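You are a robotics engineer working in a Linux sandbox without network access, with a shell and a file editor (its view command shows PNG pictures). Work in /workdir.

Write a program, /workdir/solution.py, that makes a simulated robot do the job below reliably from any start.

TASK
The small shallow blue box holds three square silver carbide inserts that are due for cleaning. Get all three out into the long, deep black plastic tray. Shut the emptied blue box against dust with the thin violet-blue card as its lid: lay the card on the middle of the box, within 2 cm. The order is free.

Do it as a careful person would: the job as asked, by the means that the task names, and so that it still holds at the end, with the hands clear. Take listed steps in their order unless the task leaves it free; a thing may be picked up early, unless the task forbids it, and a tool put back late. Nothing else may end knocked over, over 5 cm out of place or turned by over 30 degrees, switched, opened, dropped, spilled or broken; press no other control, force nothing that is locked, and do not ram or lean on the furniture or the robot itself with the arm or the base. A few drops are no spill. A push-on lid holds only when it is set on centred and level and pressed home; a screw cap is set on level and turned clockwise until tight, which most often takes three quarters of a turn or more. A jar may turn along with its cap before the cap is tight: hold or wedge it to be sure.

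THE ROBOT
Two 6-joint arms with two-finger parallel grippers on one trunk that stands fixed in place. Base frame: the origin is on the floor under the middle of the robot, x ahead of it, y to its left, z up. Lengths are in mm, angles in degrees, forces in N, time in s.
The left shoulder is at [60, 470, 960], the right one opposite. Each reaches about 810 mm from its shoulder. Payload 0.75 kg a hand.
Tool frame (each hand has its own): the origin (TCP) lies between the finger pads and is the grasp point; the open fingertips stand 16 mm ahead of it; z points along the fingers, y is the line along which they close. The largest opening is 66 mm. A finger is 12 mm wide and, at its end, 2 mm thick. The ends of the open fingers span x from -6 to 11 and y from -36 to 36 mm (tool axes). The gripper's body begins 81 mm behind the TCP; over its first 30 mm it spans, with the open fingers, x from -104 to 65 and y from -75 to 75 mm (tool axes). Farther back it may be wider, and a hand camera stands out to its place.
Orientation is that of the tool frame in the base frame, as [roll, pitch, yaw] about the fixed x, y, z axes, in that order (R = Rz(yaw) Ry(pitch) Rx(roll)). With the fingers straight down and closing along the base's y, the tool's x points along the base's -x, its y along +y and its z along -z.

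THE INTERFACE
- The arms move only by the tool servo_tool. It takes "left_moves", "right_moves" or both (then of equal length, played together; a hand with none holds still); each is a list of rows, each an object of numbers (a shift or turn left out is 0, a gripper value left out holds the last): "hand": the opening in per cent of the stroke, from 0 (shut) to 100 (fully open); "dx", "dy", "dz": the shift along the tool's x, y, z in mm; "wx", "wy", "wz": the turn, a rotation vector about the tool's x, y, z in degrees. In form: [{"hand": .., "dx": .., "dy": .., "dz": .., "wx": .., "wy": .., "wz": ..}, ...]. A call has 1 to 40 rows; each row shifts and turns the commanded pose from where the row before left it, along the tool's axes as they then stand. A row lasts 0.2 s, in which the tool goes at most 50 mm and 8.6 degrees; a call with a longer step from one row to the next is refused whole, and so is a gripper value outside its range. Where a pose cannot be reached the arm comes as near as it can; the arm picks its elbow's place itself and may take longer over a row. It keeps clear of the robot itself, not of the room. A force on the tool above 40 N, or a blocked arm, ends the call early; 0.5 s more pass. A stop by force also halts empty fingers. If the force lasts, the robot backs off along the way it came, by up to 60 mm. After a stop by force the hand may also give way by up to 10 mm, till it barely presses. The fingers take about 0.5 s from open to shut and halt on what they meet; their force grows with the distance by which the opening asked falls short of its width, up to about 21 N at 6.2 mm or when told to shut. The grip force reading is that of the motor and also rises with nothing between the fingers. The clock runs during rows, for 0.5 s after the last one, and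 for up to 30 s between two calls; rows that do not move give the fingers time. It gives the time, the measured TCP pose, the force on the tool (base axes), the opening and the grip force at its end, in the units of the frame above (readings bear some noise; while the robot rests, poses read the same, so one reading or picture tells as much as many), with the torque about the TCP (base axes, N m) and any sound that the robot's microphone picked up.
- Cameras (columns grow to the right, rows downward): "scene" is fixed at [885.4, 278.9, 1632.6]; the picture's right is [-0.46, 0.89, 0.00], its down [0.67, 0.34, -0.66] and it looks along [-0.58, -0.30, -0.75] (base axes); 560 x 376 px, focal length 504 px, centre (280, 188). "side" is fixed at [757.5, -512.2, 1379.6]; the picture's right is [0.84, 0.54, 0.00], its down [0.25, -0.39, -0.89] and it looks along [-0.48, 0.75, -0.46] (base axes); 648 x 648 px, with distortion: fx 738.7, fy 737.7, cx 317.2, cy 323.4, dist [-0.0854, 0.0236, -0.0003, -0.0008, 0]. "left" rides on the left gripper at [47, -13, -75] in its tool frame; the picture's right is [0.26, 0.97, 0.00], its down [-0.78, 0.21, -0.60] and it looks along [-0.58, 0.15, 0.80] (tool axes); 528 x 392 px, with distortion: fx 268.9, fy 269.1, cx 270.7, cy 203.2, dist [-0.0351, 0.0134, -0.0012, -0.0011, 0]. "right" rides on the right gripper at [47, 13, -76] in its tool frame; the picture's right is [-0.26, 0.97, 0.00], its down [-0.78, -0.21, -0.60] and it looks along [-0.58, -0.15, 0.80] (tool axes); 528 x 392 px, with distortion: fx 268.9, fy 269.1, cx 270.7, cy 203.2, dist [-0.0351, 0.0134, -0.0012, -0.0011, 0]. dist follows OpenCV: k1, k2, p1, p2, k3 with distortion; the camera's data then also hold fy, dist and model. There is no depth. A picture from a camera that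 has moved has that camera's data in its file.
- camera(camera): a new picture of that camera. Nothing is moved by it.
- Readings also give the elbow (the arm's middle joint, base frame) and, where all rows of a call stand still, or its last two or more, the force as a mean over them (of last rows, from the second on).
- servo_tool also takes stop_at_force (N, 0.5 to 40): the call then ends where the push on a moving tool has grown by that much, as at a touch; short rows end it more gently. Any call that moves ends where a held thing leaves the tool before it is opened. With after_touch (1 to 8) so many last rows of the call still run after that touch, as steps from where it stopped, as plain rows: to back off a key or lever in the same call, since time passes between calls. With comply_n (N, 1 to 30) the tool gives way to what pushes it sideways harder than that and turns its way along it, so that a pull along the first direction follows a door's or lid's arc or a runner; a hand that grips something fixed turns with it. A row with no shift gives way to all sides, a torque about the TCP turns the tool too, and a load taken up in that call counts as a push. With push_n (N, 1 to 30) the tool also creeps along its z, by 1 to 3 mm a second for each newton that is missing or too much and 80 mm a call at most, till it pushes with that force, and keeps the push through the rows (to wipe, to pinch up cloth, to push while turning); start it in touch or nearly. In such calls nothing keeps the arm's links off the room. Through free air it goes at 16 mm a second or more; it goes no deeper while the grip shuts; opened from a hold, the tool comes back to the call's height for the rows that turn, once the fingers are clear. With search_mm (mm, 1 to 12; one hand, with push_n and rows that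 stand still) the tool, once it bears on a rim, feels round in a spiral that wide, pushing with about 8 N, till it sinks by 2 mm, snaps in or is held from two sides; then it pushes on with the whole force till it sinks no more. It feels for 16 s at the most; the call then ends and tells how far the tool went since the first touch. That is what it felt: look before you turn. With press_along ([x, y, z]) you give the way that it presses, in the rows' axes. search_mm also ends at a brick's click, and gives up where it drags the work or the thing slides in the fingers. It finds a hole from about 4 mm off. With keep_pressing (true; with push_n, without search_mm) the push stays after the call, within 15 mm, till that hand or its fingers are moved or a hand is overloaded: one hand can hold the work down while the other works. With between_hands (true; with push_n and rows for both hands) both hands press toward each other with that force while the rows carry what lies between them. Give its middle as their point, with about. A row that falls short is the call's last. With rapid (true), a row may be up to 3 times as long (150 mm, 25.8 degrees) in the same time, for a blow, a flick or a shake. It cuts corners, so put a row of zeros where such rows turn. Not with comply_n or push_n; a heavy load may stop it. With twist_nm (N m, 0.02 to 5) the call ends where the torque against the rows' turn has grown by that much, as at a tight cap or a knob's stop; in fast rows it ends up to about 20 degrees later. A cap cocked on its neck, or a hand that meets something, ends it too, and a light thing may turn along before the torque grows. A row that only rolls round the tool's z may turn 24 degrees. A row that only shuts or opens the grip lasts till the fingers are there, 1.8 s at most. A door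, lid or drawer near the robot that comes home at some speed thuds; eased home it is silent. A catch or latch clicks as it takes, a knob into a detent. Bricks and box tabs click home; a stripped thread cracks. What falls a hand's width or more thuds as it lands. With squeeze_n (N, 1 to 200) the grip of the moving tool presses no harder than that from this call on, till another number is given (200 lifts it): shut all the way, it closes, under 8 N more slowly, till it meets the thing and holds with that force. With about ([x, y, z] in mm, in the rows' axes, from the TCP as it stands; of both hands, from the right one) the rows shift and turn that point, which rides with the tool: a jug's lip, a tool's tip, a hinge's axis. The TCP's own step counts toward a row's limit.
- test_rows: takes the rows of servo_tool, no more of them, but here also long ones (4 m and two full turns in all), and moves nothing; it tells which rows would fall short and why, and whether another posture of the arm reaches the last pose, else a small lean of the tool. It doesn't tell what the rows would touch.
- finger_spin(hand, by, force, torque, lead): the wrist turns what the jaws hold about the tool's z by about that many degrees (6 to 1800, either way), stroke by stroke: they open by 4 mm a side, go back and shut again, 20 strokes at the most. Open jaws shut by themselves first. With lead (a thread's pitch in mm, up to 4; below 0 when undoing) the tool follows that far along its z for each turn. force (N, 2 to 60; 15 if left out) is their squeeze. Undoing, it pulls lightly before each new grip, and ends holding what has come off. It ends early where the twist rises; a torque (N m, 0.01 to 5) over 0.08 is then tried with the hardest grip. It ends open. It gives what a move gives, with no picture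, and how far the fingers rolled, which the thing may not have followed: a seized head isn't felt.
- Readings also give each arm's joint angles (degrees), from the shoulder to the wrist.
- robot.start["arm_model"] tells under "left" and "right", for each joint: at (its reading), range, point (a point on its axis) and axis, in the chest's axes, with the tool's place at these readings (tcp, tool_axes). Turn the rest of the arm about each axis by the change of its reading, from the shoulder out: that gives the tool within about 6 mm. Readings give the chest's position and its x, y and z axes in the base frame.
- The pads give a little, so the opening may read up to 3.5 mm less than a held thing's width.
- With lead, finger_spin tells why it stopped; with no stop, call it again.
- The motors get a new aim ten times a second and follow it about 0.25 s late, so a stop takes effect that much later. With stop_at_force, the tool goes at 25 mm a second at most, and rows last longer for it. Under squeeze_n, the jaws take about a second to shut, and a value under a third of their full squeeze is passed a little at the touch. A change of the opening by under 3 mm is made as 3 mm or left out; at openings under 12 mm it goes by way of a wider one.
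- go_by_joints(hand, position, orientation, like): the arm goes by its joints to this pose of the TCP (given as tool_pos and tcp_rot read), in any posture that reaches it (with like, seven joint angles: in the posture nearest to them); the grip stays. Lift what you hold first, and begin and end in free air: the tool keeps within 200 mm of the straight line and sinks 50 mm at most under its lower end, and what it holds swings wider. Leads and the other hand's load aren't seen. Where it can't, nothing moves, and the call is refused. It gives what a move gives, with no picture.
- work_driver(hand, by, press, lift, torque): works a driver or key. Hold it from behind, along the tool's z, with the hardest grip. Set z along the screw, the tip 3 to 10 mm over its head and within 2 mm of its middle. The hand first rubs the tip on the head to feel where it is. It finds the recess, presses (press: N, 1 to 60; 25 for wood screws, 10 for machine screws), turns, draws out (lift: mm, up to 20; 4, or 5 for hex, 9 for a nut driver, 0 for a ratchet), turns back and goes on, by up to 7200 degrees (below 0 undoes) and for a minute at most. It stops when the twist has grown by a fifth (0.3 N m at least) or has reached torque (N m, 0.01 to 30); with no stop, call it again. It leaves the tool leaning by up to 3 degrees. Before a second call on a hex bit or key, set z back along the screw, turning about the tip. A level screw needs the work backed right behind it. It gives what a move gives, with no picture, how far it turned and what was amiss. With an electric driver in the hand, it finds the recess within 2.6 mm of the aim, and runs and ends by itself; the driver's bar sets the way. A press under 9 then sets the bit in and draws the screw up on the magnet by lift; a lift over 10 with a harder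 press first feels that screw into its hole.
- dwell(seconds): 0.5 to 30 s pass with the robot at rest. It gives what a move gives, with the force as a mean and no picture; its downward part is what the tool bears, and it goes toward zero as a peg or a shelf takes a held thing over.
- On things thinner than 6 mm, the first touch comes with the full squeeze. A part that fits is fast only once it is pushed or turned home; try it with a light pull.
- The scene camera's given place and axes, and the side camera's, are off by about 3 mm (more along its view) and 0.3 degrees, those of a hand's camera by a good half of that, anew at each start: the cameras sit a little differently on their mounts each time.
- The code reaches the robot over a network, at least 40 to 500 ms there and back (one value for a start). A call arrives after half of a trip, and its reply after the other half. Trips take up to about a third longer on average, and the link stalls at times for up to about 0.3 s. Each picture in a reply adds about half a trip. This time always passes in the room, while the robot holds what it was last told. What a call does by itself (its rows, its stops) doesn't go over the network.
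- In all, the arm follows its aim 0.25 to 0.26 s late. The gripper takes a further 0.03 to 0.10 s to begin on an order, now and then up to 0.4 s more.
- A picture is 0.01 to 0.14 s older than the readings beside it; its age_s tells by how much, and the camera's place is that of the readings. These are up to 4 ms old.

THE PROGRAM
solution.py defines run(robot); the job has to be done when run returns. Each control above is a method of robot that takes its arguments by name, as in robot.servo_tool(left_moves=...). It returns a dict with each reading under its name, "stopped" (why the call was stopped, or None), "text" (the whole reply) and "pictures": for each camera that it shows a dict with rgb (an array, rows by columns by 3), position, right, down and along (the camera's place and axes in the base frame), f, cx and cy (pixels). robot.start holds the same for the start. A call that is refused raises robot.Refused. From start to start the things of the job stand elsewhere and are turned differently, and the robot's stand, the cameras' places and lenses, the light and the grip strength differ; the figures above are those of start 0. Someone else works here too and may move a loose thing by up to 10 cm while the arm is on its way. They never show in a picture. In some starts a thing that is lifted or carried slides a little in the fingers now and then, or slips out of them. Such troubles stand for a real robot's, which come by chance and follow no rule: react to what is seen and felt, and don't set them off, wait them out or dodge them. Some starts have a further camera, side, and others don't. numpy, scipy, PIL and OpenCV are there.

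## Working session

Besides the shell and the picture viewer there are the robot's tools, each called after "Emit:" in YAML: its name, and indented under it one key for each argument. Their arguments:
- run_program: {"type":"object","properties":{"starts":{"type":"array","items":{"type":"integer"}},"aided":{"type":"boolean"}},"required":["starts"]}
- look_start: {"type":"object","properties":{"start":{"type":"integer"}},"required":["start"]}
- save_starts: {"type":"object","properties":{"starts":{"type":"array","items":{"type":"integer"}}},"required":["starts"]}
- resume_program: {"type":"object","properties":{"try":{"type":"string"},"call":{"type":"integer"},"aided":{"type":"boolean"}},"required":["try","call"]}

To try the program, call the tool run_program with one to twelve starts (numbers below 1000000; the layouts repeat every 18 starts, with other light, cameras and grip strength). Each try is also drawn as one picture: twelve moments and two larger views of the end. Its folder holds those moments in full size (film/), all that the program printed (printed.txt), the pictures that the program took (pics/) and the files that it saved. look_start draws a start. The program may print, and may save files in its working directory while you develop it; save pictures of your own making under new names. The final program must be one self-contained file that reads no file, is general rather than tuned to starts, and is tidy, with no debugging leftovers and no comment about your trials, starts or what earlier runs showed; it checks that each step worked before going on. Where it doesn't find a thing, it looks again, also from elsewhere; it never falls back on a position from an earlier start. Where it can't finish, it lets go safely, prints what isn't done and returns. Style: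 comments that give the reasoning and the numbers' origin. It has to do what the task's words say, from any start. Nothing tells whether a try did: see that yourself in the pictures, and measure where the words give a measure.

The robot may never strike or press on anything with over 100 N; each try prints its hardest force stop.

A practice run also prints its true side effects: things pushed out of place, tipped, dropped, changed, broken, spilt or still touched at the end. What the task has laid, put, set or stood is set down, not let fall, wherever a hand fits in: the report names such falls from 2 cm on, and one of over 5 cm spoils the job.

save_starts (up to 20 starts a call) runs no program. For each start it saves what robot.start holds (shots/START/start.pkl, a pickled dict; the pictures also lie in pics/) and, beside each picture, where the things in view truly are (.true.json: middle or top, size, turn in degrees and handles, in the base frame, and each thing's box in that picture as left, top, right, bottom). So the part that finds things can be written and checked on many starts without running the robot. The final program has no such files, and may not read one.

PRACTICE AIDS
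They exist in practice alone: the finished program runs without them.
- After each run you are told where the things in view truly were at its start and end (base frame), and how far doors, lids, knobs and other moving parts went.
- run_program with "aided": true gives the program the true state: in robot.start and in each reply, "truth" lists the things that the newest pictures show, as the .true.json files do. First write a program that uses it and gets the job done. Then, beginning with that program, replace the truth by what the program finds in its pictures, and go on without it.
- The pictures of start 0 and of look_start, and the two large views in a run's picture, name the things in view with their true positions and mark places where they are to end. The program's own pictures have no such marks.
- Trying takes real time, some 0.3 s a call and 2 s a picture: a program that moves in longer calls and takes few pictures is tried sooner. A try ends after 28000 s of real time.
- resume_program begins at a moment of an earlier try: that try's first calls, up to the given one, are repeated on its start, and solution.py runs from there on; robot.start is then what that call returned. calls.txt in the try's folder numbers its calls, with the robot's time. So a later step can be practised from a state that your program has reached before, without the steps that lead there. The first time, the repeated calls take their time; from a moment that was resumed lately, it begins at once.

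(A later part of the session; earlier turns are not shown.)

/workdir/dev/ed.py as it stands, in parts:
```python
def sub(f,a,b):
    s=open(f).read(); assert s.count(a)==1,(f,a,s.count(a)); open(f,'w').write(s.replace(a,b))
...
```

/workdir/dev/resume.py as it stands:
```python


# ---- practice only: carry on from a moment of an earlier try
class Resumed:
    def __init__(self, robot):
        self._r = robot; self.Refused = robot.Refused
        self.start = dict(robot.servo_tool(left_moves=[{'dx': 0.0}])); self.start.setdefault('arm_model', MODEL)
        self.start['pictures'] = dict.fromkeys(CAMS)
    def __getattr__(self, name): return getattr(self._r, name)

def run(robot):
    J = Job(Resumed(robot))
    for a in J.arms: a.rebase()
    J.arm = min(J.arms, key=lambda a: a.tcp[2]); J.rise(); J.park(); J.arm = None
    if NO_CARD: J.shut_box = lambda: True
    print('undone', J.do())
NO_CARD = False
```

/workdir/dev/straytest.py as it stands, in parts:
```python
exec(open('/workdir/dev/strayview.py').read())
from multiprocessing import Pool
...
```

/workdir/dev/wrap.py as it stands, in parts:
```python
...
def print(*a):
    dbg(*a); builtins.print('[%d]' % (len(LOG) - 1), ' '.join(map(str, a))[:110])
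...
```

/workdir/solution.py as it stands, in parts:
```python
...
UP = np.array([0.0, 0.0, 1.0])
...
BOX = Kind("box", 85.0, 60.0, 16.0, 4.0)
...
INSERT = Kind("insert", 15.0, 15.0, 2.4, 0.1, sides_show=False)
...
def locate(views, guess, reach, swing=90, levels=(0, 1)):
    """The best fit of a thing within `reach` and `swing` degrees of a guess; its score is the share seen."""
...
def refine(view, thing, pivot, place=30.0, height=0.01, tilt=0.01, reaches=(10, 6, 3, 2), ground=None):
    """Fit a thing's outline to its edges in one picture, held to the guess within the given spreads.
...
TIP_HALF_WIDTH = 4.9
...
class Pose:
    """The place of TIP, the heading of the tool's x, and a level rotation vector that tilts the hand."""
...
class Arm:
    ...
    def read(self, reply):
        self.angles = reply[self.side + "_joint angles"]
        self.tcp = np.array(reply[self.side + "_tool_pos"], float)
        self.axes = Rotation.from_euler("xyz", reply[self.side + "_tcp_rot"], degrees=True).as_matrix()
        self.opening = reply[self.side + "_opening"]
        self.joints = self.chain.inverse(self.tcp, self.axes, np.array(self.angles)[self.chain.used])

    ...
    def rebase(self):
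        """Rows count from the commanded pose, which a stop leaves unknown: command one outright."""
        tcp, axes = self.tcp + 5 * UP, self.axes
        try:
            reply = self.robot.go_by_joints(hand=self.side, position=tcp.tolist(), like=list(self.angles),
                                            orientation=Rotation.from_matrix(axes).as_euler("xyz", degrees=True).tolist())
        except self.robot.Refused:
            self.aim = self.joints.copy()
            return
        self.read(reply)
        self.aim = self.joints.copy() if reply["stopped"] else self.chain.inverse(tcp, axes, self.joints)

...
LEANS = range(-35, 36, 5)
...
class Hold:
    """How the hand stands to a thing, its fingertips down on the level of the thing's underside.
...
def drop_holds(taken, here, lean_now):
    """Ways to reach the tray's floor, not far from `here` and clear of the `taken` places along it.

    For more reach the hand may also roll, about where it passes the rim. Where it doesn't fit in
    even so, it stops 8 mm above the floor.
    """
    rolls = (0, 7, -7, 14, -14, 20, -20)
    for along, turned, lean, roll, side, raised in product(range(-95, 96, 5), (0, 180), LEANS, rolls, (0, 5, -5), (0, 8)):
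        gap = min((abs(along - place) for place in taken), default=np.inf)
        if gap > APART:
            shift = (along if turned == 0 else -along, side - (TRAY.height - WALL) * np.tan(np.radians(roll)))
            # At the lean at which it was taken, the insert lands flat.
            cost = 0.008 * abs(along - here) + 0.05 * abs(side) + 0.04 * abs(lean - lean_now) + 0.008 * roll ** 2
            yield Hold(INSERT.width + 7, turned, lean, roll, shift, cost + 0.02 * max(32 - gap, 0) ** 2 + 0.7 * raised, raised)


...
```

```bash
cd /workdir && sed -n 1360,1790p solution.py
```

```text
            return False
        self.rest_on(thing, hold, see)
        # A leaning card sinks as it slides. Aiming 5 mm too deep keeps a few newtons on the tips.
        sink = max(thing.foot[2] - self.bench, 0) / 2 * (thing.kind is CARD)
        self.arm.drive(self.arm.pose().shifted(by - sink * UP), 20, press=5.0)
        self.arm.go(self.arm.pose().approach(25), 5, 40)
        return True

    def box_play(self, blocker):
        """How much farther the box may be slid away from a thing; 0 if the arm's friction would eat that up."""
        left = BOX_PLAY - (self.box.foot - self.box_home.foot) @ away_from(blocker, self.box)
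        return left if left > 5 else 0.0

    def make_room(self, thing, blocker, distance, obstacles):
        """Slide the box or the card away from what is in the gripper's way."""
        if thing.kind is BOX:
            distance = min(distance, self.box_play(blocker))
        if not self.slide(thing, distance * away_from(blocker, thing), self.see_flat, obstacles):
            raise Trouble("no room for the fingers at the %s" % thing.kind.name)

    def see_flat(self, thing):
        """The box or the card measured anew from close by."""
        if not self.measure(self.arm.look(), thing.kind):
            raise Trouble("the %s is no longer under the hand" % thing.kind.name)
        return self.things[thing.kind]

    # -- the inserts

    def inserts_on(self, view, ground, middle, reach):
        """The inserts round a middle in the box or, with ground None, on the bench."""
        if ground is BOX:
            return find_inserts(view, self.box, np.r_[middle[:2], self.bench + WALL], reach)
        # One may lie right against the box or the tray. So box and card are left out by their colours,
        # and of the tray only what is at least 6 mm within its outline.
        view.hidden = self.arm.covered.copy()
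        view.hidden[cv2.dilate(np.maximum(view.evidence(BOX), view.evidence(CARD)), np.ones((5, 5))) > 0] = 1
        view.hide(self.tray.to_base(TRAY.hull * [1 - 12 / TRAY.length, 1 - 12 / TRAY.width, 1]), 0)
        return find_inserts(view, None, np.r_[middle[:2], self.bench], reach)

    def inserts_in_box(self):
        """Look into the box. Each arm has its own errors, so the tray beside it must be measured by the same arm."""
        view = self.visit(BOX)
        if self.tray_seen_by is not self.arm:
            self.visit_tray()
            view = self.visit(BOX)
        # Whatever isn't blue in the box is an insert.
        found = self.inserts_on(view, BOX, self.box.foot, BOX.length / 2)
        self.in_box = len(found)
        return found

    def strays(self):
        """Look for an insert that has slipped onto the bench, round the box and the tray."""
        self.visit_tray()
        for x, y in ((0, 0), (-90, 0), (90, 0), (0, 90), (0, -90), (-90, 90), (90, 90), (-90, -90), (90, -90)):
            point = self.box.to_base([x, y, 0])
            for insert in sure(self.inserts_on(self.look_from(point, 120), None, point, 90)):
                # The room round it is judged best from one and the same picture.
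                view = self.look_from(insert.foot)
                self.measure_tray(view)
                self.measure(view, BOX)
                found = self.inserts_on(view, None, insert.foot, 30)
                found = sure(found) or [other for other in found if other.distance(insert) < 10][:1]
                if found:
                    return found
        return []

    def widen_gap(self):
        """An insert that has fallen between box and tray may stand on edge against either, where it hardly shows.

        Moving each of them back by more than its width lays it flat.
        """
        self.widened, distance = True, INSERT.width + 5
        self.visit_tray(0)
        side = np.sign(self.tray.to_own(self.box.foot)[1])
        way = heading(self.tray.yaw - 90 * side)
        if hold := best_hold(self.arm, self.tray, pushing_holds(side), []):
            pose = hold.pose(self.tray)
            self.arm.go(pose.approach(TRAVEL - hold.raised), opening=0)
            self.arm.go(pose, 2, 70)
            self.arm.drive(pose.shifted((8 + distance) * way), 20)
            self.arm.drive(pose, 70)
            self.things[TRAY], self.tray_seen_by = self.tray.shifted(distance * way), None
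        self.visit(BOX)
        if self.box_play(self.tray):
            self.make_room(self.box, self.tray, distance, [self.tray, self.box])

    def see_in_box(self, insert):
        """An insert measured anew from close by. A turn of the wrist can shift all by 10 mm: the box tells how."""
        view, place = self.arm.look(), self.box.to_own(insert.foot)
        if not self.measure(view, BOX):
            raise Trouble("the box is no longer under the hand")
        expected = replace(insert, foot=self.box.to_base(place))
        # Where a finger or a wall hides it, the pinch will tell if it is there.
        return same_insert(self.inserts_on(view, BOX, expected.foot, 30), expected, 8) or expected

    def see_on_bench(self, insert):
        """The same on the bench."""
        return same_insert(self.inserts_on(self.arm.look(), None, insert.foot, 30), insert, 14) or insert

    def plan_insert(self, inserts, kinds=(BOX, TRAY, CARD)):
        """Of these inserts the one with the most room round it: its hold, itself and what may be in the way."""
        plans = []
        for insert in inserts:
            obstacles = [other for other in inserts if other is not insert] + [self.things[kind] for kind in kinds]
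            hold = best_hold(self.arm, insert, insert_holds(self.misses_at(insert)), obstacles)
            if hold:
                plans.append((hold, insert, obstacles))
        if not plans:
            raise Trouble("no insert is within reach")
        return min(plans, key=lambda plan: plan[0].cost)

    def draw(self, insert, obstacles):
        """Draw an insert that is hemmed in toward the middle of the box."""
        like_box = lambda thing: Thing(INSERT, thing.foot, self.box.yaw)
        hold = best_hold(self.arm, like_box(insert), drawing_holds(insert, self.box, obstacles), [self.tray, self.card])
        if hold is None:
            raise Trouble("no room for the fingers at the insert")
        if hold.shortfall > 3:
            return self.make_room(self.box, hold.blocker, hold.shortfall + 5, obstacles + [insert])
        self.rest_on(like_box(insert), hold, lambda thing: like_box(self.see_in_box(thing)))
        self.arm.grip(hold.opening - hold.stroke, squeeze_n=200)
        self.arm.grip(self.arm.opening + 4)
        self.arm.go(self.arm.pose().approach(25), 5, 40)

    def take_from_box(self, inserts):
        hold, insert, obstacles = self.plan_insert(inserts)
        if hold.shortfall <= 3:
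            self.take(insert, hold, self.see_in_box)
        elif self.box_play(self.tray) and self.plan_insert(inserts, [BOX])[0].shortfall <= 3:
            # Only the tray is in the way.
            self.make_room(self.box, self.tray, hold.shortfall + 8, obstacles + [insert])
        else:
            self.draw(insert, obstacles)

    def take_from_bench(self, inserts):
        hold, insert, obstacles = self.plan_insert(inserts)
        fits = hold.shortfall <= 1.5
        # Where a cramped pinch has missed twice, the next one is to be made in the open.
        if not fits or (hold.cost > 2 and len(self.misses_at(insert)) % 3 == 2):
            # The bench's front edge isn't known, but it is nearer than the box's middle.
            shift = way_out(self.arm, insert, obstacles, self.box.foot[0])
            passing = [other.shifted(-share * shift) for other in obstacles for share in np.linspace(0, 1, 5)]
            self.misses.append(hold.pose(insert))
            if self.slide(insert, shift, self.see_on_bench, passing):
                return
        if fits:
            self.take(insert, hold, self.see_on_bench)
        else:
            self.make_room(self.box, insert, 15, obstacles + [insert])

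    def cross_to_tray(self, goal):
        """Take the shortest way till 30 mm within the tray's rim, before the wrist turns: there a slip does no harm."""
        pose = self.arm.pose()
        if self.tray.outside(pose.tip) > 0:
            limit = np.array([TRAY.length / 2 - 30, TRAY.width / 2 - 30, 0])
            tip = self.tray.to_base(np.clip(self.tray.to_own(pose.tip), -limit, limit))
            self.arm.drive(self.arm.leaned(Pose(tip, pose.yaw, pose.tilt).at_height(goal.tip[2]), Arm.EASY), 100)

    def over_free_spot(self):
        """Carry the held insert over a spot of the tray's floor that is seen to be free; returns the hold for it."""
        self.rise()
        for _ in range(4):
            taken = self.spots + [place[0] for place in self.in_tray]
            holds = drop_holds(taken, self.tray.to_own(self.arm.pose().tip)[0], self.hold.lean)
            hold = best_hold(self.arm, self.tray.shifted(WALL * UP), holds, [self.tray])
            if hold is None or hold.shortfall > MARGIN[TRAY]:
                self.outreached = self.arm
                raise Trouble("no free spot in the tray is within reach")
            above = hold.pose(self.tray).approach(TRAVEL - hold.raised)
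            self.cross_to_tray(above)
            self.arm.go(above, 4, 100)
            self.check_hold()
            view = self.arm.look(empty=False)
            view.hide(Thing(INSERT, self.arm.pose().tip, self.arm.pose().yaw).corners(), 12)
            # Where too little of the rim shows to measure it, it will do that all cameras see the tray in its place.
            if not self.measure_tray(view):
                seen = locate([view] + self.fixed_views(), self.tray, 140).turned_like(self.tray)
                if seen.distance(self.tray) > ROUGH / 2 or not seen.agrees_with(self.tray):
                    self.things[TRAY], self.tray_seen_by = seen, None
                    continue
            spot = hold.pose(self.tray.shifted(WALL * UP))
            if all(np.linalg.norm((insert.foot - spot.tip)[:2]) > APART - 1 for insert in self.inserts_in_tray(view)):
                if self.arm.pose().distance(spot.approach(TRAVEL - hold.raised)) < 15:
                    return hold
        raise Trouble("the tray isn't under the hand")

    def put_in_tray(self):
        """Set the held insert down on the tray's floor."""
        hold = self.over_free_spot()
        spot = hold.pose(self.tray.shifted(WALL * UP))
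        self.spots.append(self.tray.to_own(spot.tip)[0])
        # Centre the hand while it is still above the rim, and again halfway down.
        for height in (TRAVEL - 10 - hold.raised, 40, 10):
            if height < 50 or self.arm.pose().distance(spot.approach(height)) > 3:
                self.arm.go(spot.approach(height), 3, 70)
        self.check_hold()
        if hold.raised:
            self.arm.lower(spot.tip[2], 0)
            self.let_go()
        else:
            self.set_down(spot.tip[2])
        if not any(np.linalg.norm((insert.foot - spot.tip)[:2]) < 16 for insert in self.visit_tray(self.spots[-1])):
            raise Trouble("the insert doesn't show where it was set down")

    def move_an_insert(self):
        """Bring one more insert into the tray. True when there is none left to bring."""
        arm = self.arm_for(self.box, self.tray)
        if self.holding() and arm is not self.arm:
            self.put_back()
        if not self.holding():
            self.use(arm)
            inserts = self.inserts_in_box()
            # One that has slipped may lie in the tray, where the next mustn't be set on it, or on the bench.
            if self.missing() or not inserts:
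                self.count_in_tray()
            if inserts:
                self.take_from_box(inserts)
            elif self.missing() and (strays := self.strays()):
                self.take_from_bench(strays)
            elif self.missing() and not self.widened:
                self.widen_gap()
            else:
                return True
        if self.holding():
            self.put_in_tray()
        return False

    # -- the card

    def lid(self):
        """The card as it is to lie."""
        return Thing(CARD, self.box.foot + BOX.height * UP, self.box.yaw)

    def handover(self):
        """A place 15 mm off the box's end, where one arm can leave the card for the other."""
        side = np.sign(self.box.to_own(self.card_home.foot)[0])
        return Thing(CARD, self.box.to_base([side * ((BOX.length + CARD.length) / 2 + 15), 0, 0]), self.box.yaw)

    def laying_hold(self, goal, taking):
        """The hold for laying the card on a goal; it keeps the lean, so that the card arrives level."""
        holds = [Hold(CARD.width + 7, turned, taking.lean, shift=taking.shift) for turned in (0, 180)]
        return best_hold(self.arm, goal, holds, [self.tray])

    def plan_card(self, goal):
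        """Holds for taking the card and for laying it on a goal; None if the arm doesn't reach both."""
        # On the box, the fingers can reach below the rim at an end of the card that stands out over it.
        alongs = range(-40, 41, 10) if self.over_box(self.card) else (0,)
        box = self.box.at_height(self.card.foot[2] - (BOX.height / 2 if self.over_box(self.card) else 0))
        takings = (best_hold(self.arm, self.card, card_holds(lean, along), [self.tray, box])
                   for lean, along in product(LEANS, alongs))
        plans = [(taking, self.laying_hold(goal, taking)) for taking in takings if taking]
        return min(filter(all, plans), key=lambda plan: plan[0].cost + plan[1].cost, default=None)

    def card_pose(self, view, goal):
        """The hand's pose that puts the held card on a goal, by where the card now sits in the fingers."""
        now = self.arm.pose()
        level = turn(self.hold.lean * heading(now.yaw - 90) - now.tilt)
        view.position, view.axes = now.tip + level @ (view.position - now.tip), level @ view.axes
        guess = Thing(CARD, np.zeros(3), now.yaw)
        guess = guess.shifted(now.tip - Hold(0, 0, self.hold.lean, shift=self.hold.shift).pose(guess).tip)
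        card, correction = refine(view, locate([view], guess, 20, 6), now.tip, height=3.0, tilt=6.0, reaches=(24, 12, 6, 3))
        if card.score < 0.5:
            card, correction = guess, np.eye(3)
        swing = turn(UP * wrap(goal.yaw - card.yaw, CARD.period))
        return Pose.of(goal.foot + swing @ (now.tip - card.foot), swing @ correction @ level @ now.axes)

    def carry_card(self, goal, hold):
        """Carry the held card over a goal, low and round the tray so that a slip does no harm."""
        start, end = self.arm.pose(), hold.pose(goal)
        card = (self.held.corners() - self.hold.pose(self.held).tip) @ self.hold.pose(self.held).axes
        points = np.vstack([finger_points(self.arm.opening), BODY, card])
        low, high = self.bench + LIFT, self.bench + TRAVEL
        route = low_route(self.arm, start.at_height(low), end.at_height(low), points, self.tray)
        for pose in route or [start.at_height(high), end.at_height(high), end.at_height(low)]:
            self.arm.go(pose, 6, 80)
            self.things[CARD] = Thing(CARD, np.r_[pose.tip[:2], self.bench], pose.yaw)
            self.check_hold()

    def check_box_below(self):
        """The held card hides a box that is right below it, so blue in any camera's view tells of a move."""
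        views = [self.arm.look(empty=False)] + self.fixed_views()
        for view in views:
            view.hide(self.card.at_height(self.arm.pose().tip[2]).corners(), 2)
        box = locate(views, self.box, 130)
        if box.score > 0.12 and box.distance(self.box) > ROUGH:
            self.things[BOX] = box
            raise Trouble("the box has been moved")

    def lay_card(self, goal):
        """Lay the held card down on a goal that it is right above."""
        for gap in (14, 7):
            pose = self.card_pose(self.arm.look(empty=False), goal)
            self.arm.go(pose.shifted(gap * UP), 1.5, 50)
            self.check_hold()
        self.set_down(pose.tip[2])
        self.things[CARD] = goal

    def lid_sits(self, view):
        """Whether the card lies on the middle of the box: it is at the rim's height, and no blue shows far from it."""
        view.hide(self.card.corners(), 1)
        # The card hides the box's foot, so only the rim's level counts.
        box = locate([view], self.box, 40, 6, levels=(1,))
        # Well laid, it leaves under a tenth of the box in sight: too little to better the known place.
        if box.score > 0.1:
            self.things[BOX] = box
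        return (self.card.distance(self.box) < LID_WITHIN and abs(wrap(self.card.yaw - self.box.yaw, 180)) < 10
                and self.card.foot[2] > self.bench + BOX.height / 2)

    def move_card(self, goal):
        """Bring the card to a goal or, where the gripper has no room for that, first make room."""
        plan = self.plan_card(goal)
        if plan is None:
            goal = self.handover()
            plan = self.plan_card(goal)
        if plan is None:
            raise Trouble("the arm doesn't reach both the card and its place")
        taking, laying = plan
        shutting, obstacles = self.over_box(goal), [self.tray, self.box]
        # Where the box may go no farther, the finger may brush the tray: that shifts it by millimetres only.
        if shutting and laying.shortfall > 2 and self.box_play(self.tray):
            return self.make_room(self.box, self.tray, laying.shortfall + 5, obstacles)
        if self.over_box(self.card):
            self.card_home = goal
            # The box is wider than the card, so fingertips that come down at its walls must stop above the rim.
            self.take(self.card, taking, self.see_flat, depth=-3.5 if taking.shortfall > 1 else 2.0)
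        elif taking.shortfall > 2:
            return self.make_room(self.card, taking.blocker, taking.shortfall + 6, obstacles)
        else:
            self.take(self.card, taking, self.see_flat)
        self.carry_card(goal, laying)
        if shutting:
            self.check_box_below()
        self.lay_card(goal)

    def shut_box(self):
        """One more step toward the card's lying on the box. True when it is seen to lie there."""
        self.free_hand()
        # The arm that has laid the card also checks it, against its own measurement of the box.
        if not self.over_box(self.card):
            self.use(self.arm_for(self.box, self.card))
        if not self.plan_card(self.lid()):
            self.use(self.arm_for(self.card))
        view = self.visit(CARD)
        if not self.over_box(self.card):
            if self.gap_to_box(self.card) > 10:
                self.card_home = self.card
            if self.inserts_in_box():
                raise Trouble("the box isn't empty")
            self.move_card(self.lid())
        elif self.lid_sits(view):
            return True
        elif self.box.outside(self.card.foot) > 0:
            # With its middle beyond the walls it leans on the box, and aslant it is safer slid off than lifted.
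            self.make_room(self.card, self.box, 12 - self.gap_to_box(self.card), [self.tray])
        else:
            # The box can be measured only with the card off it again.
            self.move_card(self.card_home)
        return False

    # -- the whole

    def put_back(self):
        """Set the held thing down where it came from."""
        if self.held.kind is CARD:
            self.carry_card(self.card_home, self.laying_hold(self.card_home, self.hold) or self.hold)
            return self.lay_card(self.card_home)
        pose = self.hold.pose(self.held)
        self.rise()
        for height in (TRAVEL, 30, 8):
            self.arm.go(pose.approach(height), 3, 70)
        self.set_down(pose.tip[2])

    def repeat(self, step, most):
        """Run a step till it says that all is done. Each run looks afresh, so a trouble only costs a turn."""
        for _ in range(most):
            try:
                if self.held and not self.holding():
                    self.let_go()
                if step():
                    return True
            except Trouble as trouble:
                print("Trying again:", trouble)
                self.tray_seen_by = None
        return False

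    def find_all(self):
        self.survey(TRAY, BOX, CARD)
        self.box_home, self.card_home = self.box, self.card
        return True

    def free_hand(self):
        if self.holding():
            self.put_back()
        return True

    def withdraw(self):
        self.park()
        return True

    def do(self):
        """Returns what isn't done."""
        if not self.repeat(self.find_all, 2):
            return ["nothing is done: the box, the tray and the card weren't all found"]
        undone = []
        self.repeat(self.move_an_insert, 30)
        self.repeat(self.free_hand, 2)
        if self.in_box or len(self.in_tray) < INSERTS:
            undone.append("only %d of the %d inserts were seen in the tray" % (len(self.in_tray), INSERTS))
        if self.in_box or not self.repeat(self.shut_box, 20):
            undone.append("the box isn't seen to be shut with the card")
        self.repeat(self.free_hand, 2)
        if not self.repeat(self.withdraw, 3):
            undone.append("the hands aren't clear of the work")
        return undone


def run(robot):
    undone = Job(robot).do()
    for item in undone:
        print("Not done:", item)
    if not undone:
        print("The inserts lie in the tray and the card lies on the box.")
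```

```bash
cd /workdir && cat build.sh && cat dev/ed.py && grep -n -B3 -A3 "# DEV" src/b_vision.py src/a_head.py src/e_plan.py | head -60; awk '{ if (length($0) > 120) print FILENAME": "FNR": "length($0)": "$0 }' src/*.py | grep -v DEV
```

```text
#!/bin/bash
# ./build.sh dev | final | <extra files>
cd /workdir; S="src/a_head.py src/b_vision.py src/c_finger.py src/d_arm.py src/e_plan.py src/f_job.py"
if [ "$1" = final ]; then cat $S | grep -v '# DEV$' > solution.py
elif [ "$1" = dev ]; then cat $S dev/wrap.py > solution.py
else cat $S "$@" dev/wrap.py > solution.py; fi
python3 -m py_compile solution.py; date
def sub(f,a,b):
    s=open(f).read(); assert s.count(a)==1,(f,a,s.count(a)); open(f,'w').write(s.replace(a,b))
H,V,C,A,P,J=['/workdir/src/'+n+'.py' for n in 'a_head b_vision c_finger d_arm e_plan f_job'.split()]
src/b_vision.py-63-        """The same thing, told by that one of its equal headings which is nearest to the other's."""
src/b_vision.py-64-        return replace(self, yaw=other.yaw + wrap(self.yaw - other.yaw, self.kind.period))
src/b_vision.py-65-
src/b_vision.py:66:    def __repr__(self):  # DEV
src/b_vision.py:67:        return "%s at (%.1f, %.1f, %.1f), turned %.1f" % (self.kind.name, *self.foot, self.yaw) + ' FLIPPED' * bool(self.flipped)  # DEV
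src/b_vision.py-68-
src/b_vision.py-69-
src/b_vision.py-70-def best_of(things):
--
src/b_vision.py-338-    eye = view.position - INSERT.height * UP
src/b_vision.py-339-    scale = (guess.foot[2] - eye[2]) / (fitted.foot[2] - eye[2])
src/b_vision.py-340-    insert = replace(fitted, foot=eye + scale * (fitted.foot - eye), flipped=scale < 0.96)
src/b_vision.py:341:    dbg('        scale %.2f' % scale)  # DEV
src/b_vision.py-342-    if fitted.score > GOOD_FIT and 0.75 < scale < 1.15 and insert.distance(guess) < 4:
src/b_vision.py-343-        return insert
src/b_vision.py-344-    return Thing(INSERT, guess.foot, guess.yaw)
--
src/b_vision.py-382-        image[best.outside(grid) < 0.5] = blank
src/b_vision.py-383-        allowed &= best.outside(grid) > 4
src/b_vision.py-384-        found.append(fit_insert(view, best, kind))
src/b_vision.py:385:        dbg('      cand', best, round(best.score), '->', found[-1].foot, round(found[-1].yaw), round(found[-1].score, 2))  # DEV
src/b_vision.py-386-    return found
src/b_vision.py-387-
src/b_vision.py-388-
--
src/e_plan.py-29-        rise = TIP_HALF_WIDTH * abs(np.sin(np.radians(self.lean))) + self.opening / 2 * abs(np.sin(np.radians(self.roll)))
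src/e_plan.py-30-        return Pose(thing.foot + self.shift[0] * x + self.shift[1] * y + (rise + self.raised) * UP, yaw, self.lean * y + self.roll * x)
src/e_plan.py-31-
src/e_plan.py:32:    def __repr__(self):  # DEV
src/e_plan.py:33:        return 'hold(op %g turn %g lean %g roll %g shift %s up %g cost %.1f short %.1f %s)' % (self.opening, self.turned, self.lean, self.roll, np.round(self.shift, 1), self.raised, self.cost, self.shortfall, self.blocker and self.blocker.kind.name)  # DEV
src/e_plan.py-34-
src/e_plan.py-35-
src/e_plan.py-36-def clearance(pose, points, thing, walls_only=False):
src/b_vision.py: 149: 123:             patches = cv2.morphologyEx((blue if kind is BOX else violet).astype(np.uint8), cv2.MORPH_OPEN, np.ones((3, 3)))
src/b_vision.py: 354: 123:     Those with no score stand out like an insert, but their outline doesn't fit: they may lie aslant, or be something else.
src/c_finger.py: 27: 126:                   for a, b in pairwise([(low, half, 0), (high, half, 0), (high, -half, 0), (low, -half, 0), (low, half, 0)])])
src/d_arm.py: 208: 122:                                             orientation=Rotation.from_matrix(axes).as_euler("xyz", degrees=True).tolist())
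src/d_arm.py: 323: 122:         """Mark this arm, as a row of 80 mm cubes and the gripper's hull, as covering part of a fixed camera's picture."""
src/e_plan.py: 29: 122:         rise = TIP_HALF_WIDTH * abs(np.sin(np.radians(self.lean))) + self.opening / 2 * abs(np.sin(np.radians(self.roll)))
src/e_plan.py: 30: 135:         return Pose(thing.foot + self.shift[0] * x + self.shift[1] * y + (rise + self.raised) * UP, yaw, self.lean * y + self.roll * x)
src/e_plan.py: 96: 125:     """Ways to rest the shut fingertips on a thing's top, or the box's floor, up to a quarter of its width off its middle."""
src/e_plan.py: 99: 124:         yield Hold(0, turned, lean, shift=(along + lean / 7, side), cost=3 * np.hypot(along, side) / kind.width, raised=top)
src/e_plan.py: 172: 122:     for along, turned, lean, roll, side, raised in product(range(-95, 96, 5), (0, 180), LEANS, rolls, (0, 5, -5), (0, 8)):
src/e_plan.py: 178: 127:             yield Hold(INSERT.width + 7, turned, lean, roll, shift, cost + 0.02 * max(32 - gap, 0) ** 2 + 0.7 * raised, raised)
src/f_job.py: 101: 124:         """Find things to about a centimetre with the fixed cameras or, where these fail or are doubted, with the hands'."""
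src/f_job.py: 147: 122:         """Measure the box or the card in a hand view, where it was or (not `fine`) anywhere near. True if it is there."""
src/f_job.py: 571: 124:         card, correction = refine(view, locate([view], guess, 20, 6), now.tip, height=3.0, tilt=6.0, reaches=(24, 12, 6, 3))
```

```bash
cd /workdir && cp -r src dev/src_045 && cat > /tmp/e.py <<'EOF'
import sys; sys.path.insert(0,'/workdir/dev')
from ed import *
sub(V,'''            patches = cv2.morphologyEx((blue if kind is BOX else violet).astype(np.uint8), cv2.MORPH_OPEN, np.ones((3, 3)))
''','''            patches = (blue if kind is BOX else violet).astype(np.uint8)
            patches = cv2.morphologyEx(patches, cv2.MORPH_OPEN, np.ones((3, 3)))
''')
sub(V,'''    Those with no score stand out like an insert, but their outline doesn't fit: they may lie aslant, or be something else.
''','''    Those with no score stand out like an insert, but their outline doesn't fit: they may lie aslant,
    or be something else.
''')
sub(V,'''kind.period))

    def __repr__(self):  # DEV''','''kind.period))
  # DEV
    def __repr__(self):  # DEV''')
sub(P,'''        rise = TIP_HALF_WIDTH * abs(np.sin(np.radians(self.lean))) + self.opening / 2 * abs(np.sin(np.radians(self.roll)))
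        return Pose(thing.foot + self.shift[0] * x + self.shift[1] * y + (rise + self.raised) * UP, yaw, self.lean * y + self.roll * x)

''','''        # Tilted, the lowest corner of a fingertip touches first.
        rise = np.abs(np.sin(np.radians([self.lean, self.roll]))) @ [TIP_HALF_WIDTH, self.opening / 2]
        tip = thing.foot + self.shift[0] * x + self.shift[1] * y + (rise + self.raised) * UP
        return Pose(tip, yaw, self.lean * y + self.roll * x)
  # DEV
''')
sub(C,'''                  for a, b in pairwise([(low, half, 0), (high, half, 0), (high, -half, 0), (low, -half, 0), (low, half, 0)])])''',
'''                  for a, b in pairwise([(low, half, 0), (high, half, 0), (high, -half, 0), (low, -half, 0),
                                        (low, half, 0)])])''')
sub(A,'''        try:
            reply = self.robot.go_by_joints(hand=self.side, position=tcp.tolist(), like=list(self.angles),
                                            orientation=Rotation.from_matrix(axes).as_euler("xyz", degrees=True).tolist())
''','''        orientation = Rotation.from_matrix(axes).as_euler("xyz", degrees=True)
        try:
            reply = self.robot.go_by_joints(hand=self.side, position=tcp.tolist(), orientation=orientation.tolist(),
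                                            like=list(self.angles))
''')
sub(A,'''Mark this arm, as a row of 80 mm cubes and the gripper's hull, as covering part of a fixed camera's picture.''',
'''Mark where this arm, as a row of 80 mm cubes and the gripper's hull, covers a fixed camera's picture.''')
sub(P,'''Ways to rest the shut fingertips on a thing's top, or the box's floor, up to a quarter of its width off its middle.''',
'''Ways to rest the shut fingertips on a thing's top, or the box's floor, up to a quarter width off its middle.''')
sub(P,'''        yield Hold(0, turned, lean, shift=(along + lean / 7, side), cost=3 * np.hypot(along, side) / kind.width, raised=top)
''','''        cost = 3 * np.hypot(along, side) / kind.width
        yield Hold(0, turned, lean, shift=(along + lean / 7, side), cost=cost, raised=top)
''')
sub(P,'''    rolls = (0, 7, -7, 14, -14, 20, -20)
    for along, turned, lean, roll, side, raised in product(range(-95, 96, 5), (0, 180), LEANS, rolls, (0, 5, -5), (0, 8)):
''','''    alongs, rolls = range(-95, 96, 5), (0, 7, -7, 14, -14, 20, -20)
    for along, turned, lean, roll, side, raised in product(alongs, (0, 180), LEANS, rolls, (0, 5, -5), (0, 8)):
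''')
sub(P,'''            yield Hold(INSERT.width + 7, turned, lean, roll, shift, cost + 0.02 * max(32 - gap, 0) ** 2 + 0.7 * raised, raised)
''','''            cost += 0.02 * max(32 - gap, 0) ** 2 + 0.7 * raised
            yield Hold(INSERT.width + 7, turned, lean, roll, shift, cost, raised)
''')
sub(J,'''Find things to about a centimetre with the fixed cameras or, where these fail or are doubted, with the hands'.''',
'''Find things to about 10 mm with the fixed cameras or, where these fail or are doubted, with the hands'.''')
sub(J,'''Measure the box or the card in a hand view, where it was or (not `fine`) anywhere near. True if it is there.''',
'''Measure the box or the card in a hand view, where it was or (not `fine`) anywhere near. True if found.''')
sub(J,'''        card, correction = refine(view, locate([view], guess, 20, 6), now.tip, height=3.0, tilt=6.0, reaches=(24, 12, 6, 3))
''','''        rough = locate([view], guess, 20, 6)
        card, correction = refine(view, rough, now.tip, height=3.0, tilt=6.0, reaches=(24, 12, 6, 3))
''')
EOF
python /tmp/e.py && ./build.sh final && awk '{ if (length($0) > 120) print FILENAME": "FNR": "length($0) }' solution.py; python - <<'EOF'
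import re
s=open('/workdir/solution.py').read()
print([s[:m.start()].count('\n') for m in re.finditer(r'\n\n\n\n',s)])
import ast,builtins
t=ast.parse(s)
defined=set(dir(builtins))
for n in ast.walk(t):
    if isinstance(n,(ast.FunctionDef,ast.ClassDef)): defined.add(n.name)
    if isinstance(n,ast.Name) and isinstance(n.ctx,ast.Store): defined.add(n.id)
    if isinstance(n,ast.arg): defined.add(n.arg)
    if isinstance(n,ast.alias): defined.add((n.asname or n.name).split('.')[0])
    if isinstance(n,ast.ExceptHandler) and n.name: defined.add(n.name)
used={n.id for n in ast.walk(t) if isinstance(n,ast.Name) and isinstance(n.ctx,ast.Load)}
print('undefined',used-defined)
attrs={n.attr for n in ast.walk(t) if isinstance(n,ast.Attribute)}
print('unused',[n.name for n in ast.walk(t) if isinstance(n,(ast.FunctionDef,ast.ClassDef)) and n.name not in used|attrs])
print('unused names',[n.id for n in ast.walk(t) if isinstance(n,ast.Name) and isinstance(n.ctx,ast.Store) and n.id not in used|attrs])
EOF
```

```text
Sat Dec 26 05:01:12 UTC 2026
[]
undefined set()
unused ['run', '__init__', '__init__', '__init__', '__init__', '__init__', '__init__', '__init__']
unused names ['_', '_', '_', '_', '_', '_', '_', '_', '_', '_', '_', '_', '_', '_', '_', '_', '_']
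```

Emit:
run_program:
  starts: [100,101]

```text
start 100: the program ran to its end; ended at 378 s after 203 calls; force stops 0; side effects: none; picture: runs/046_start100/film.png
truly, at the start (base frame, mm): carbide insert middle [390.0, -44.0, 885.0], turned -90.0 degrees; green wet grinder trough middle [510.0, -20.0, 914.0], turned 0.0 degrees; carbide insert middle [395.0, -5.0, 885.0], turned -90.0 degrees; carbide insert middle [390.0, -20.0, 885.0], turned -90.0 degrees; diamond hone card middle [382.0, 107.0, 882.0], turned -90.0 degrees; insert tray middle [390.0, -20.0, 888.0], turned -90.0 degrees; beech blank middle [424.0, -280.0, 900.0], turned -85.0 degrees; wax tin lid middle [554.0, -300.0, 916.0], turned -90.0 degrees; polishing block middle [634.0, 90.0, 896.0], turned -5.0 degrees; wax tin middle [554.0, -300.0, 899.0], turned -90.0 degrees; sanding block middle [634.0, -200.0, 895.0], turned -5.0 degrees
truly, at the end (base frame, mm): carbide insert middle [502.0, -46.0, 885.0], turned -89.0 degrees; green wet grinder trough middle [511.0, -19.0, 914.0], turned 0.0 degrees; carbide insert middle [476.0, 50.0, 885.0], turned -107.0 degrees; carbide insert middle [518.0, -91.0, 885.0], turned -90.0 degrees; diamond hone card middle [393.0, -16.0, 898.0], turned -89.0 degrees; insert tray middle [393.0, -19.0, 888.0], turned -90.0 degrees; beech blank middle [424.0, -280.0, 900.0], turned -85.0 degrees; wax tin lid middle [554.0, -300.0, 916.0], turned -90.0 degrees; wax tin middle [554.0, -300.0, 899.0], turned -90.0 degrees; worn carbide insert middle [629.0, 420.0, 954.0], turned -108.0 degrees; helical cutterhead middle [629.0, 430.0, 923.0], turned -90.0 degrees; wooden mallet middle [544.0, -460.0, 910.0], turned 2.0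 degrees
Trying again: a move didn't finish: stopped in row 7 (right hand): the held thing left the tool; the commanded pose is now the measured one
Trying again: the insert isn't in the fingers
Trying again: a move didn't finish: stopped in row 6 (right hand): the held thing left the tool; the commanded pose is now the measured one
Trying again: a move didn't finish: stopped in row 6 (left hand): the held thing left the tool; the commanded pose is now the measured one
The inserts lie in the tray and the card lies on the box.

start 101: the program ran to its end; ended at 757 s after 502 calls; force stops 0; side effects: none; picture: runs/046_start101/film.png
truly, at the start (base frame, mm): carbide insert middle [390.0, -44.0, 885.0], turned -90.0 degrees; green wet grinder trough middle [510.0, -20.0, 914.0], turned 0.0 degrees; carbide insert middle [395.0, -5.0, 885.0], turned -90.0 degrees; carbide insert middle [390.0, -20.0, 885.0], turned -90.0 degrees; diamond hone card middle [355.0, 151.0, 882.0], turned -90.0 degrees; insert tray middle [390.0, -20.0, 888.0], turned -90.0 degrees; beech blank middle [424.0, -280.0, 900.0], turned -85.0 degrees; wax tin lid middle [554.0, -300.0, 916.0], turned -90.0 degrees; wax tin middle [554.0, -300.0, 899.0], turned -90.0 degrees; polishing block middle [634.0, 90.0, 896.0], turned -5.0 degrees; sanding block middle [634.0, -200.0, 895.0], turned -5.0 degrees
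truly, at the end (base frame, mm): carbide insert middle [514.0, -101.0, 885.0], turned -93.0 degrees; green wet grinder trough middle [502.0, -20.0, 914.0], turned -1.0 degrees; carbide insert middle [515.0, -19.0, 885.0], turned -4.0 degrees; carbide insert middle [523.0, -50.0, 885.0], turned -92.0 degrees; diamond hone card middle [383.0, -25.0, 898.0], turned -91.0 degrees; insert tray middle [382.0, -22.0, 888.0], turned -90.0 degrees; beech blank middle [424.0, -280.0, 900.0], turned -85.0 degrees; wax tin lid middle [554.0, -300.0, 916.0], turned -90.0 degrees; wax tin middle [554.0, -300.0, 899.0], turned -90.0 degrees; worn carbide insert middle [629.0, 420.0, 954.0], turned -108.0 degrees; helical cutterhead middle [629.0, 430.0, 923.0], turned -90.0 degrees; wooden mallet middle [544.0, -460.0, 910.0], turned 2.0 degrees
Trying again: a move didn't finish: stopped in row 6 (left hand): the held thing left the tool; the commanded pose is now the measured one
Trying again: the card isn't in the fingers
Trying again: a move didn't finish: stopped in row 8 (left hand): the held thing left the tool; the commanded pose is now the measured one
Trying again: the card isn't in the fingers
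Trying again: the card isn't in the fingers
Trying again: the card isn't in the fingers
Trying again: the card isn't in the fingers
Trying again: the card isn't in the fingers
Trying again: a move didn't finish: stopped in row 8 (left hand): the held thing left the tool; the commanded pose is now the measured one
The inserts lie in the tray and the card lies on the box.
```

```bash
cd /workdir && ls runs/046_start101 runs/046_start101/pics | head -30; wc -l runs/046_start101/calls.txt; sed -n 140,330p runs/046_start101/calls.txt | cut -c1-150
```

```text
runs/046_start101:
calls.txt
film
film.png
pics
printed.txt
solution.py

runs/046_start101/pics:
000_left.json
000_left.png
000_right.json
000_right.png
000_scene.json
000_scene.png
000_side.json
000_side.png
004_scene.json
004_scene.png
005_side.json
005_side.png
009_right.json
009_right.png
012_right.json
012_right.png
015_right.json
015_right.png
020_right.json
020_right.png
024_right.json
502 runs/046_start101/calls.txt
140 223.4 s servo_tool
141 223.6 s camera
142 226.3 s servo_tool
143 226.4 s camera
144 228.6 s servo_tool
145 228.7 s camera
146 233.8 s servo_tool
147 237.8 s servo_tool
148 237.9 s camera
149 240.2 s servo_tool
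150 240.3 s camera
151 242.4 s servo_tool
152 243.7 s servo_tool
153 243.8 s camera
154 246.4 s servo_tool
155 246.6 s camera
156 249.3 s servo_tool
157 251.4 s servo_tool
158 252.7 s servo_tool
159 252.9 s camera
160 254.5 s servo_tool
161 255.7 s servo_tool
162 257.0 s servo_tool
163 258.2 s servo_tool
164 259.6 s servo_tool
165 259.8 s camera
166 261.1 s servo_tool
167 262.4 s servo_tool
168 263.6 s servo_tool
169 263.8 s camera
170 265.2 s servo_tool
171 266.4 s servo_tool
172 267.7 s servo_tool
173 268.9 s servo_tool
174 269.1 s camera
175 271.7 s servo_tool
176 274.4 s servo_tool
177 275.3 s go_by_joints
178 277.6 s servo_tool
179 279.2 s servo_tool
180 280.9 s servo_tool
181 282.4 s servo_tool
182 282.5 s camera
183 284.8 s servo_tool
184 285.0 s camera
185 287.1 s servo_tool
186 288.4 s servo_tool
187 288.5 s camera
188 290.9 s servo_tool
189 291.1 s camera
190 293.8 s servo_tool
191 295.8 s servo_tool
192 297.1 s servo_tool
193 297.2 s camera
194 298.8 s servo_tool
195 298.9 s camera
196 300.3 s servo_tool
197 301.6 s servo_tool
198 302.8 s servo_tool
199 304.1 s servo_tool
200 304.2 s camera
201 310.6 s servo_tool
202 312.5 s servo_tool
203 314.4 s servo_tool
204 316.2 s servo_tool
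205 318.3 s servo_tool
206 319.7 s servo_tool
207 321.4 s servo_tool
208 323.4 s servo_tool
209 325.0 s servo_tool
210 325.2 s camera
211 327.4 s servo_tool
212 327.6 s camera
213 329.7 s servo_tool
214 329.8 s camera
215 332.2 s servo_tool
216 332.3 s camera
217 335.0 s servo_tool
218 337.1 s servo_tool
219 337.2 s camera
220 338.8 s servo_tool
221 339.0 s camera
222 340.4 s servo_tool
223 341.6 s servo_tool
224 342.9 s servo_tool
225 343.0 s camera
226 349.4 s servo_tool
227 351.2 s servo_tool
228 353.1 s servo_tool
229 354.4 s servo_tool
230 356.6 s servo_tool
231 359.0 s servo_tool
232 359.9 s go_by_joints
233 362.4 s servo_tool
234 364.1 s servo_tool
235 365.9 s servo_tool
236 367.6 s servo_tool
237 367.8 s camera
238 369.4 s servo_tool
239 369.6 s camera
240 371.6 s servo_tool
241 373.7 s servo_tool
242 373.8 s camera
243 375.4 s servo_tool
244 376.6 s servo_tool
245 377.9 s servo_tool
246 379.1 s servo_tool
247 380.4 s servo_tool
248 380.5 s camera
249 381.9 s servo_tool
250 382.0 s camera
251 384.4 s servo_tool
252 385.9 s servo_tool
253 387.9 s servo_tool
254 390.0 s servo_tool
255 390.2 s camera
256 391.9 s servo_tool
257 392.1 s camera
258 393.4 s servo_tool
259 394.7 s servo_tool
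260 396.0 s servo_tool
261 397.2 s servo_tool
262 398.5 s servo_tool
263 400.8 s servo_tool
264 402.5 s servo_tool
265 404.5 s servo_tool
266 406.1 s servo_tool
267 406.2 s camera
268 408.7 s servo_tool
269 408.9 s camera
270 410.9 s servo_tool
271 411.1 s camera
272 414.0 s servo_tool
273 414.1 s camera
274 416.8 s servo_tool
275 418.9 s servo_tool
276 419.0 s camera
277 420.4 s servo_tool
278 421.7 s servo_tool
279 421.9 s camera
280 423.5 s servo_tool
281 424.7 s servo_tool
282 424.9 s camera
283 426.2 s servo_tool
284 427.5 s servo_tool
285 428.8 s servo_tool
286 428.9 s camera
287 435.3 s servo_tool
288 437.2 s servo_tool
289 439.1 s servo_tool
290 440.9 s servo_tool
291 442.8 s servo_tool
292 444.4 s servo_tool
293 446.1 s servo_tool
294 448.1 s servo_tool
295 449.6 s servo_tool
296 449.8 s camera
297 452.2 s servo_tool
298 452.4 s camera
299 454.4 s servo_tool
300 454.6 s camera
301 457.1 s servo_tool
302 457.2 s camera
303 459.9 s servo_tool
304 462.0 s servo_tool
305 462.1 s camera
306 463.5 s servo_tool
307 463.7 s camera
308 465.3 s servo_tool
309 465.4 s camera
310 466.8 s servo_tool
311 468.0 s servo_tool
312 469.3 s servo_tool
313 469.5 s camera
314 475.9 s servo_tool
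315 477.7 s servo_tool
316 479.6 s servo_tool
317 481.4 s servo_tool
318 483.3 s servo_tool
319 484.9 s servo_tool
320 486.6 s servo_tool
321 488.6 s servo_tool
322 490.1 s servo_tool
323 490.2 s camera
324 492.5 s servo_tool
325 492.7 s camera
326 494.7 s servo_tool
327 494.9 s camera
328 497.5 s servo_tool
329 497.7 s camera
330 499.5 s servo_tool
```

View /workdir/runs/046_start101/film.png

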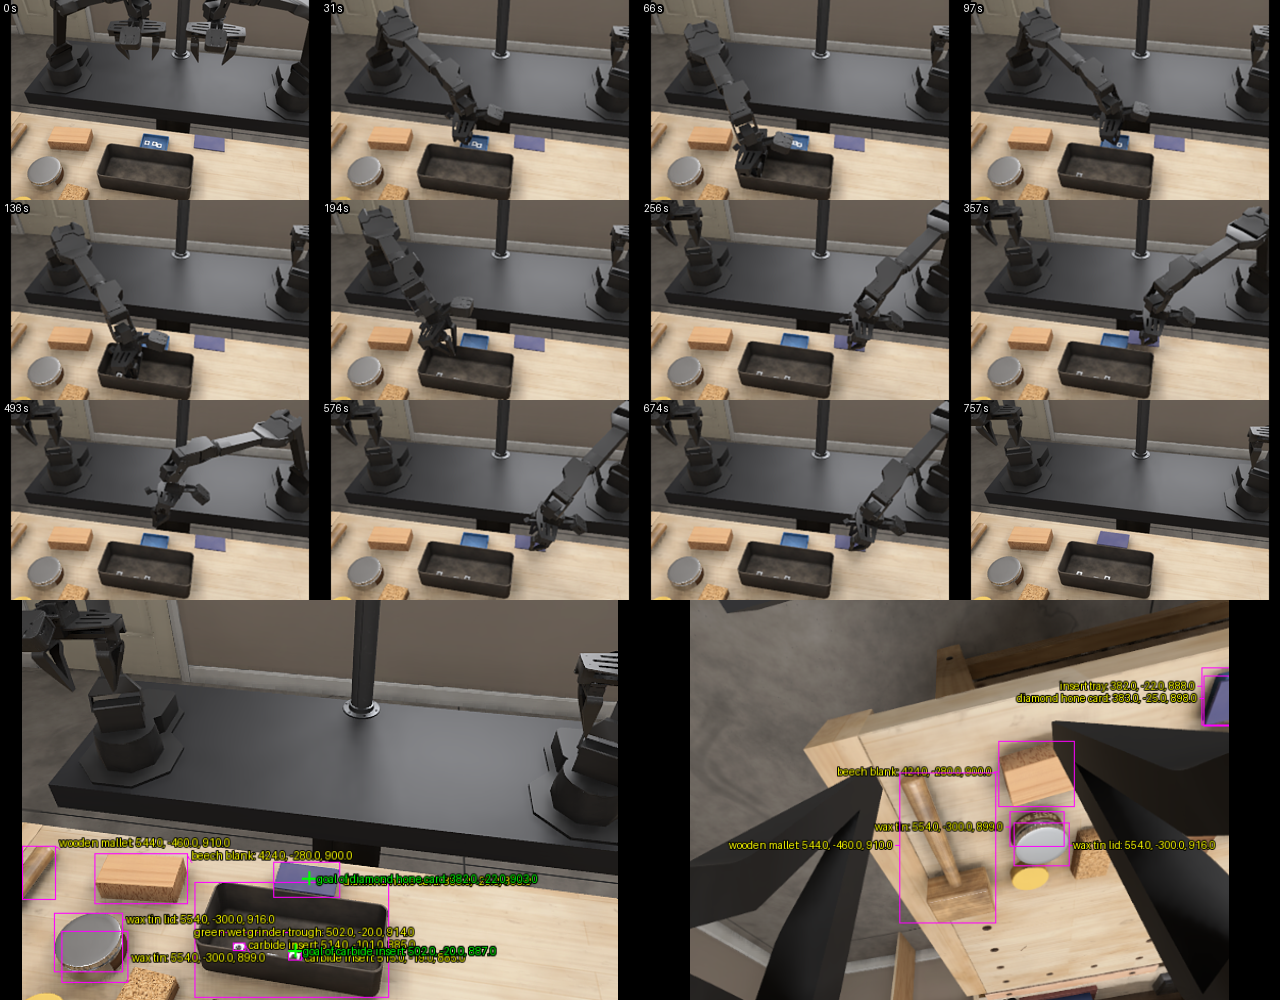

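```bash
cd /workdir && cat dev/pic.py | head -20; python dev/pic.py runs/046_start101 174 195 200 210 225 286 296 313 323; cat dev/mkres.sh
```

```text
# pic.py run idx idx ... : montage of the pictures at these log indices
import sys,pickle,cv2,numpy as np
sys.path.insert(0,'/workdir/dev'); from mont import mont
log=pickle.load(open(sys.argv[1]+'/log.pkl','rb')); ims=[]
for a in sys.argv[2:]:
    i=int(a); n,c,r=log[i]
    while n!='camera': i+=1; n,c,r=log[i]
    im=np.ascontiguousarray(r['pictures'][c]['rgb'][...,::-1]); cv2.putText(im,'%d %s'%(i,c),(5,18),0,0.55,(0,255,255),1); ims.append(im)
mont(ims,'/tmp/m.png',min(3,len(ims)),(392,528))
#!/bin/bash
# mkres.sh run [extra files]: build a resume program for that run
cd /workdir; python3 - "$1" <<'P'
import pickle,sys
s=pickle.load(open(sys.argv[1]+'/log.pkl','rb'))[0][2]
open('dev/model.py','w').write('\nMODEL = %r\nCAMS = %r\n'%(s['arm_model'],list(s['pictures'])))
P
shift; ./build.sh dev/model.py dev/resume.py "$@"Traceback (most recent call last):
  File "/workdir/dev/pic.py", line 4, in <module>
    log=pickle.load(open(sys.argv[1]+'/log.pkl','rb')); ims=[]
                    ~~~~^^^^^^^^^^^^^^^^^^^^^^^^^^^^^
FileNotFoundError: [Errno 2] No such file or directory: 'runs/046_start101/log.pkl'
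```

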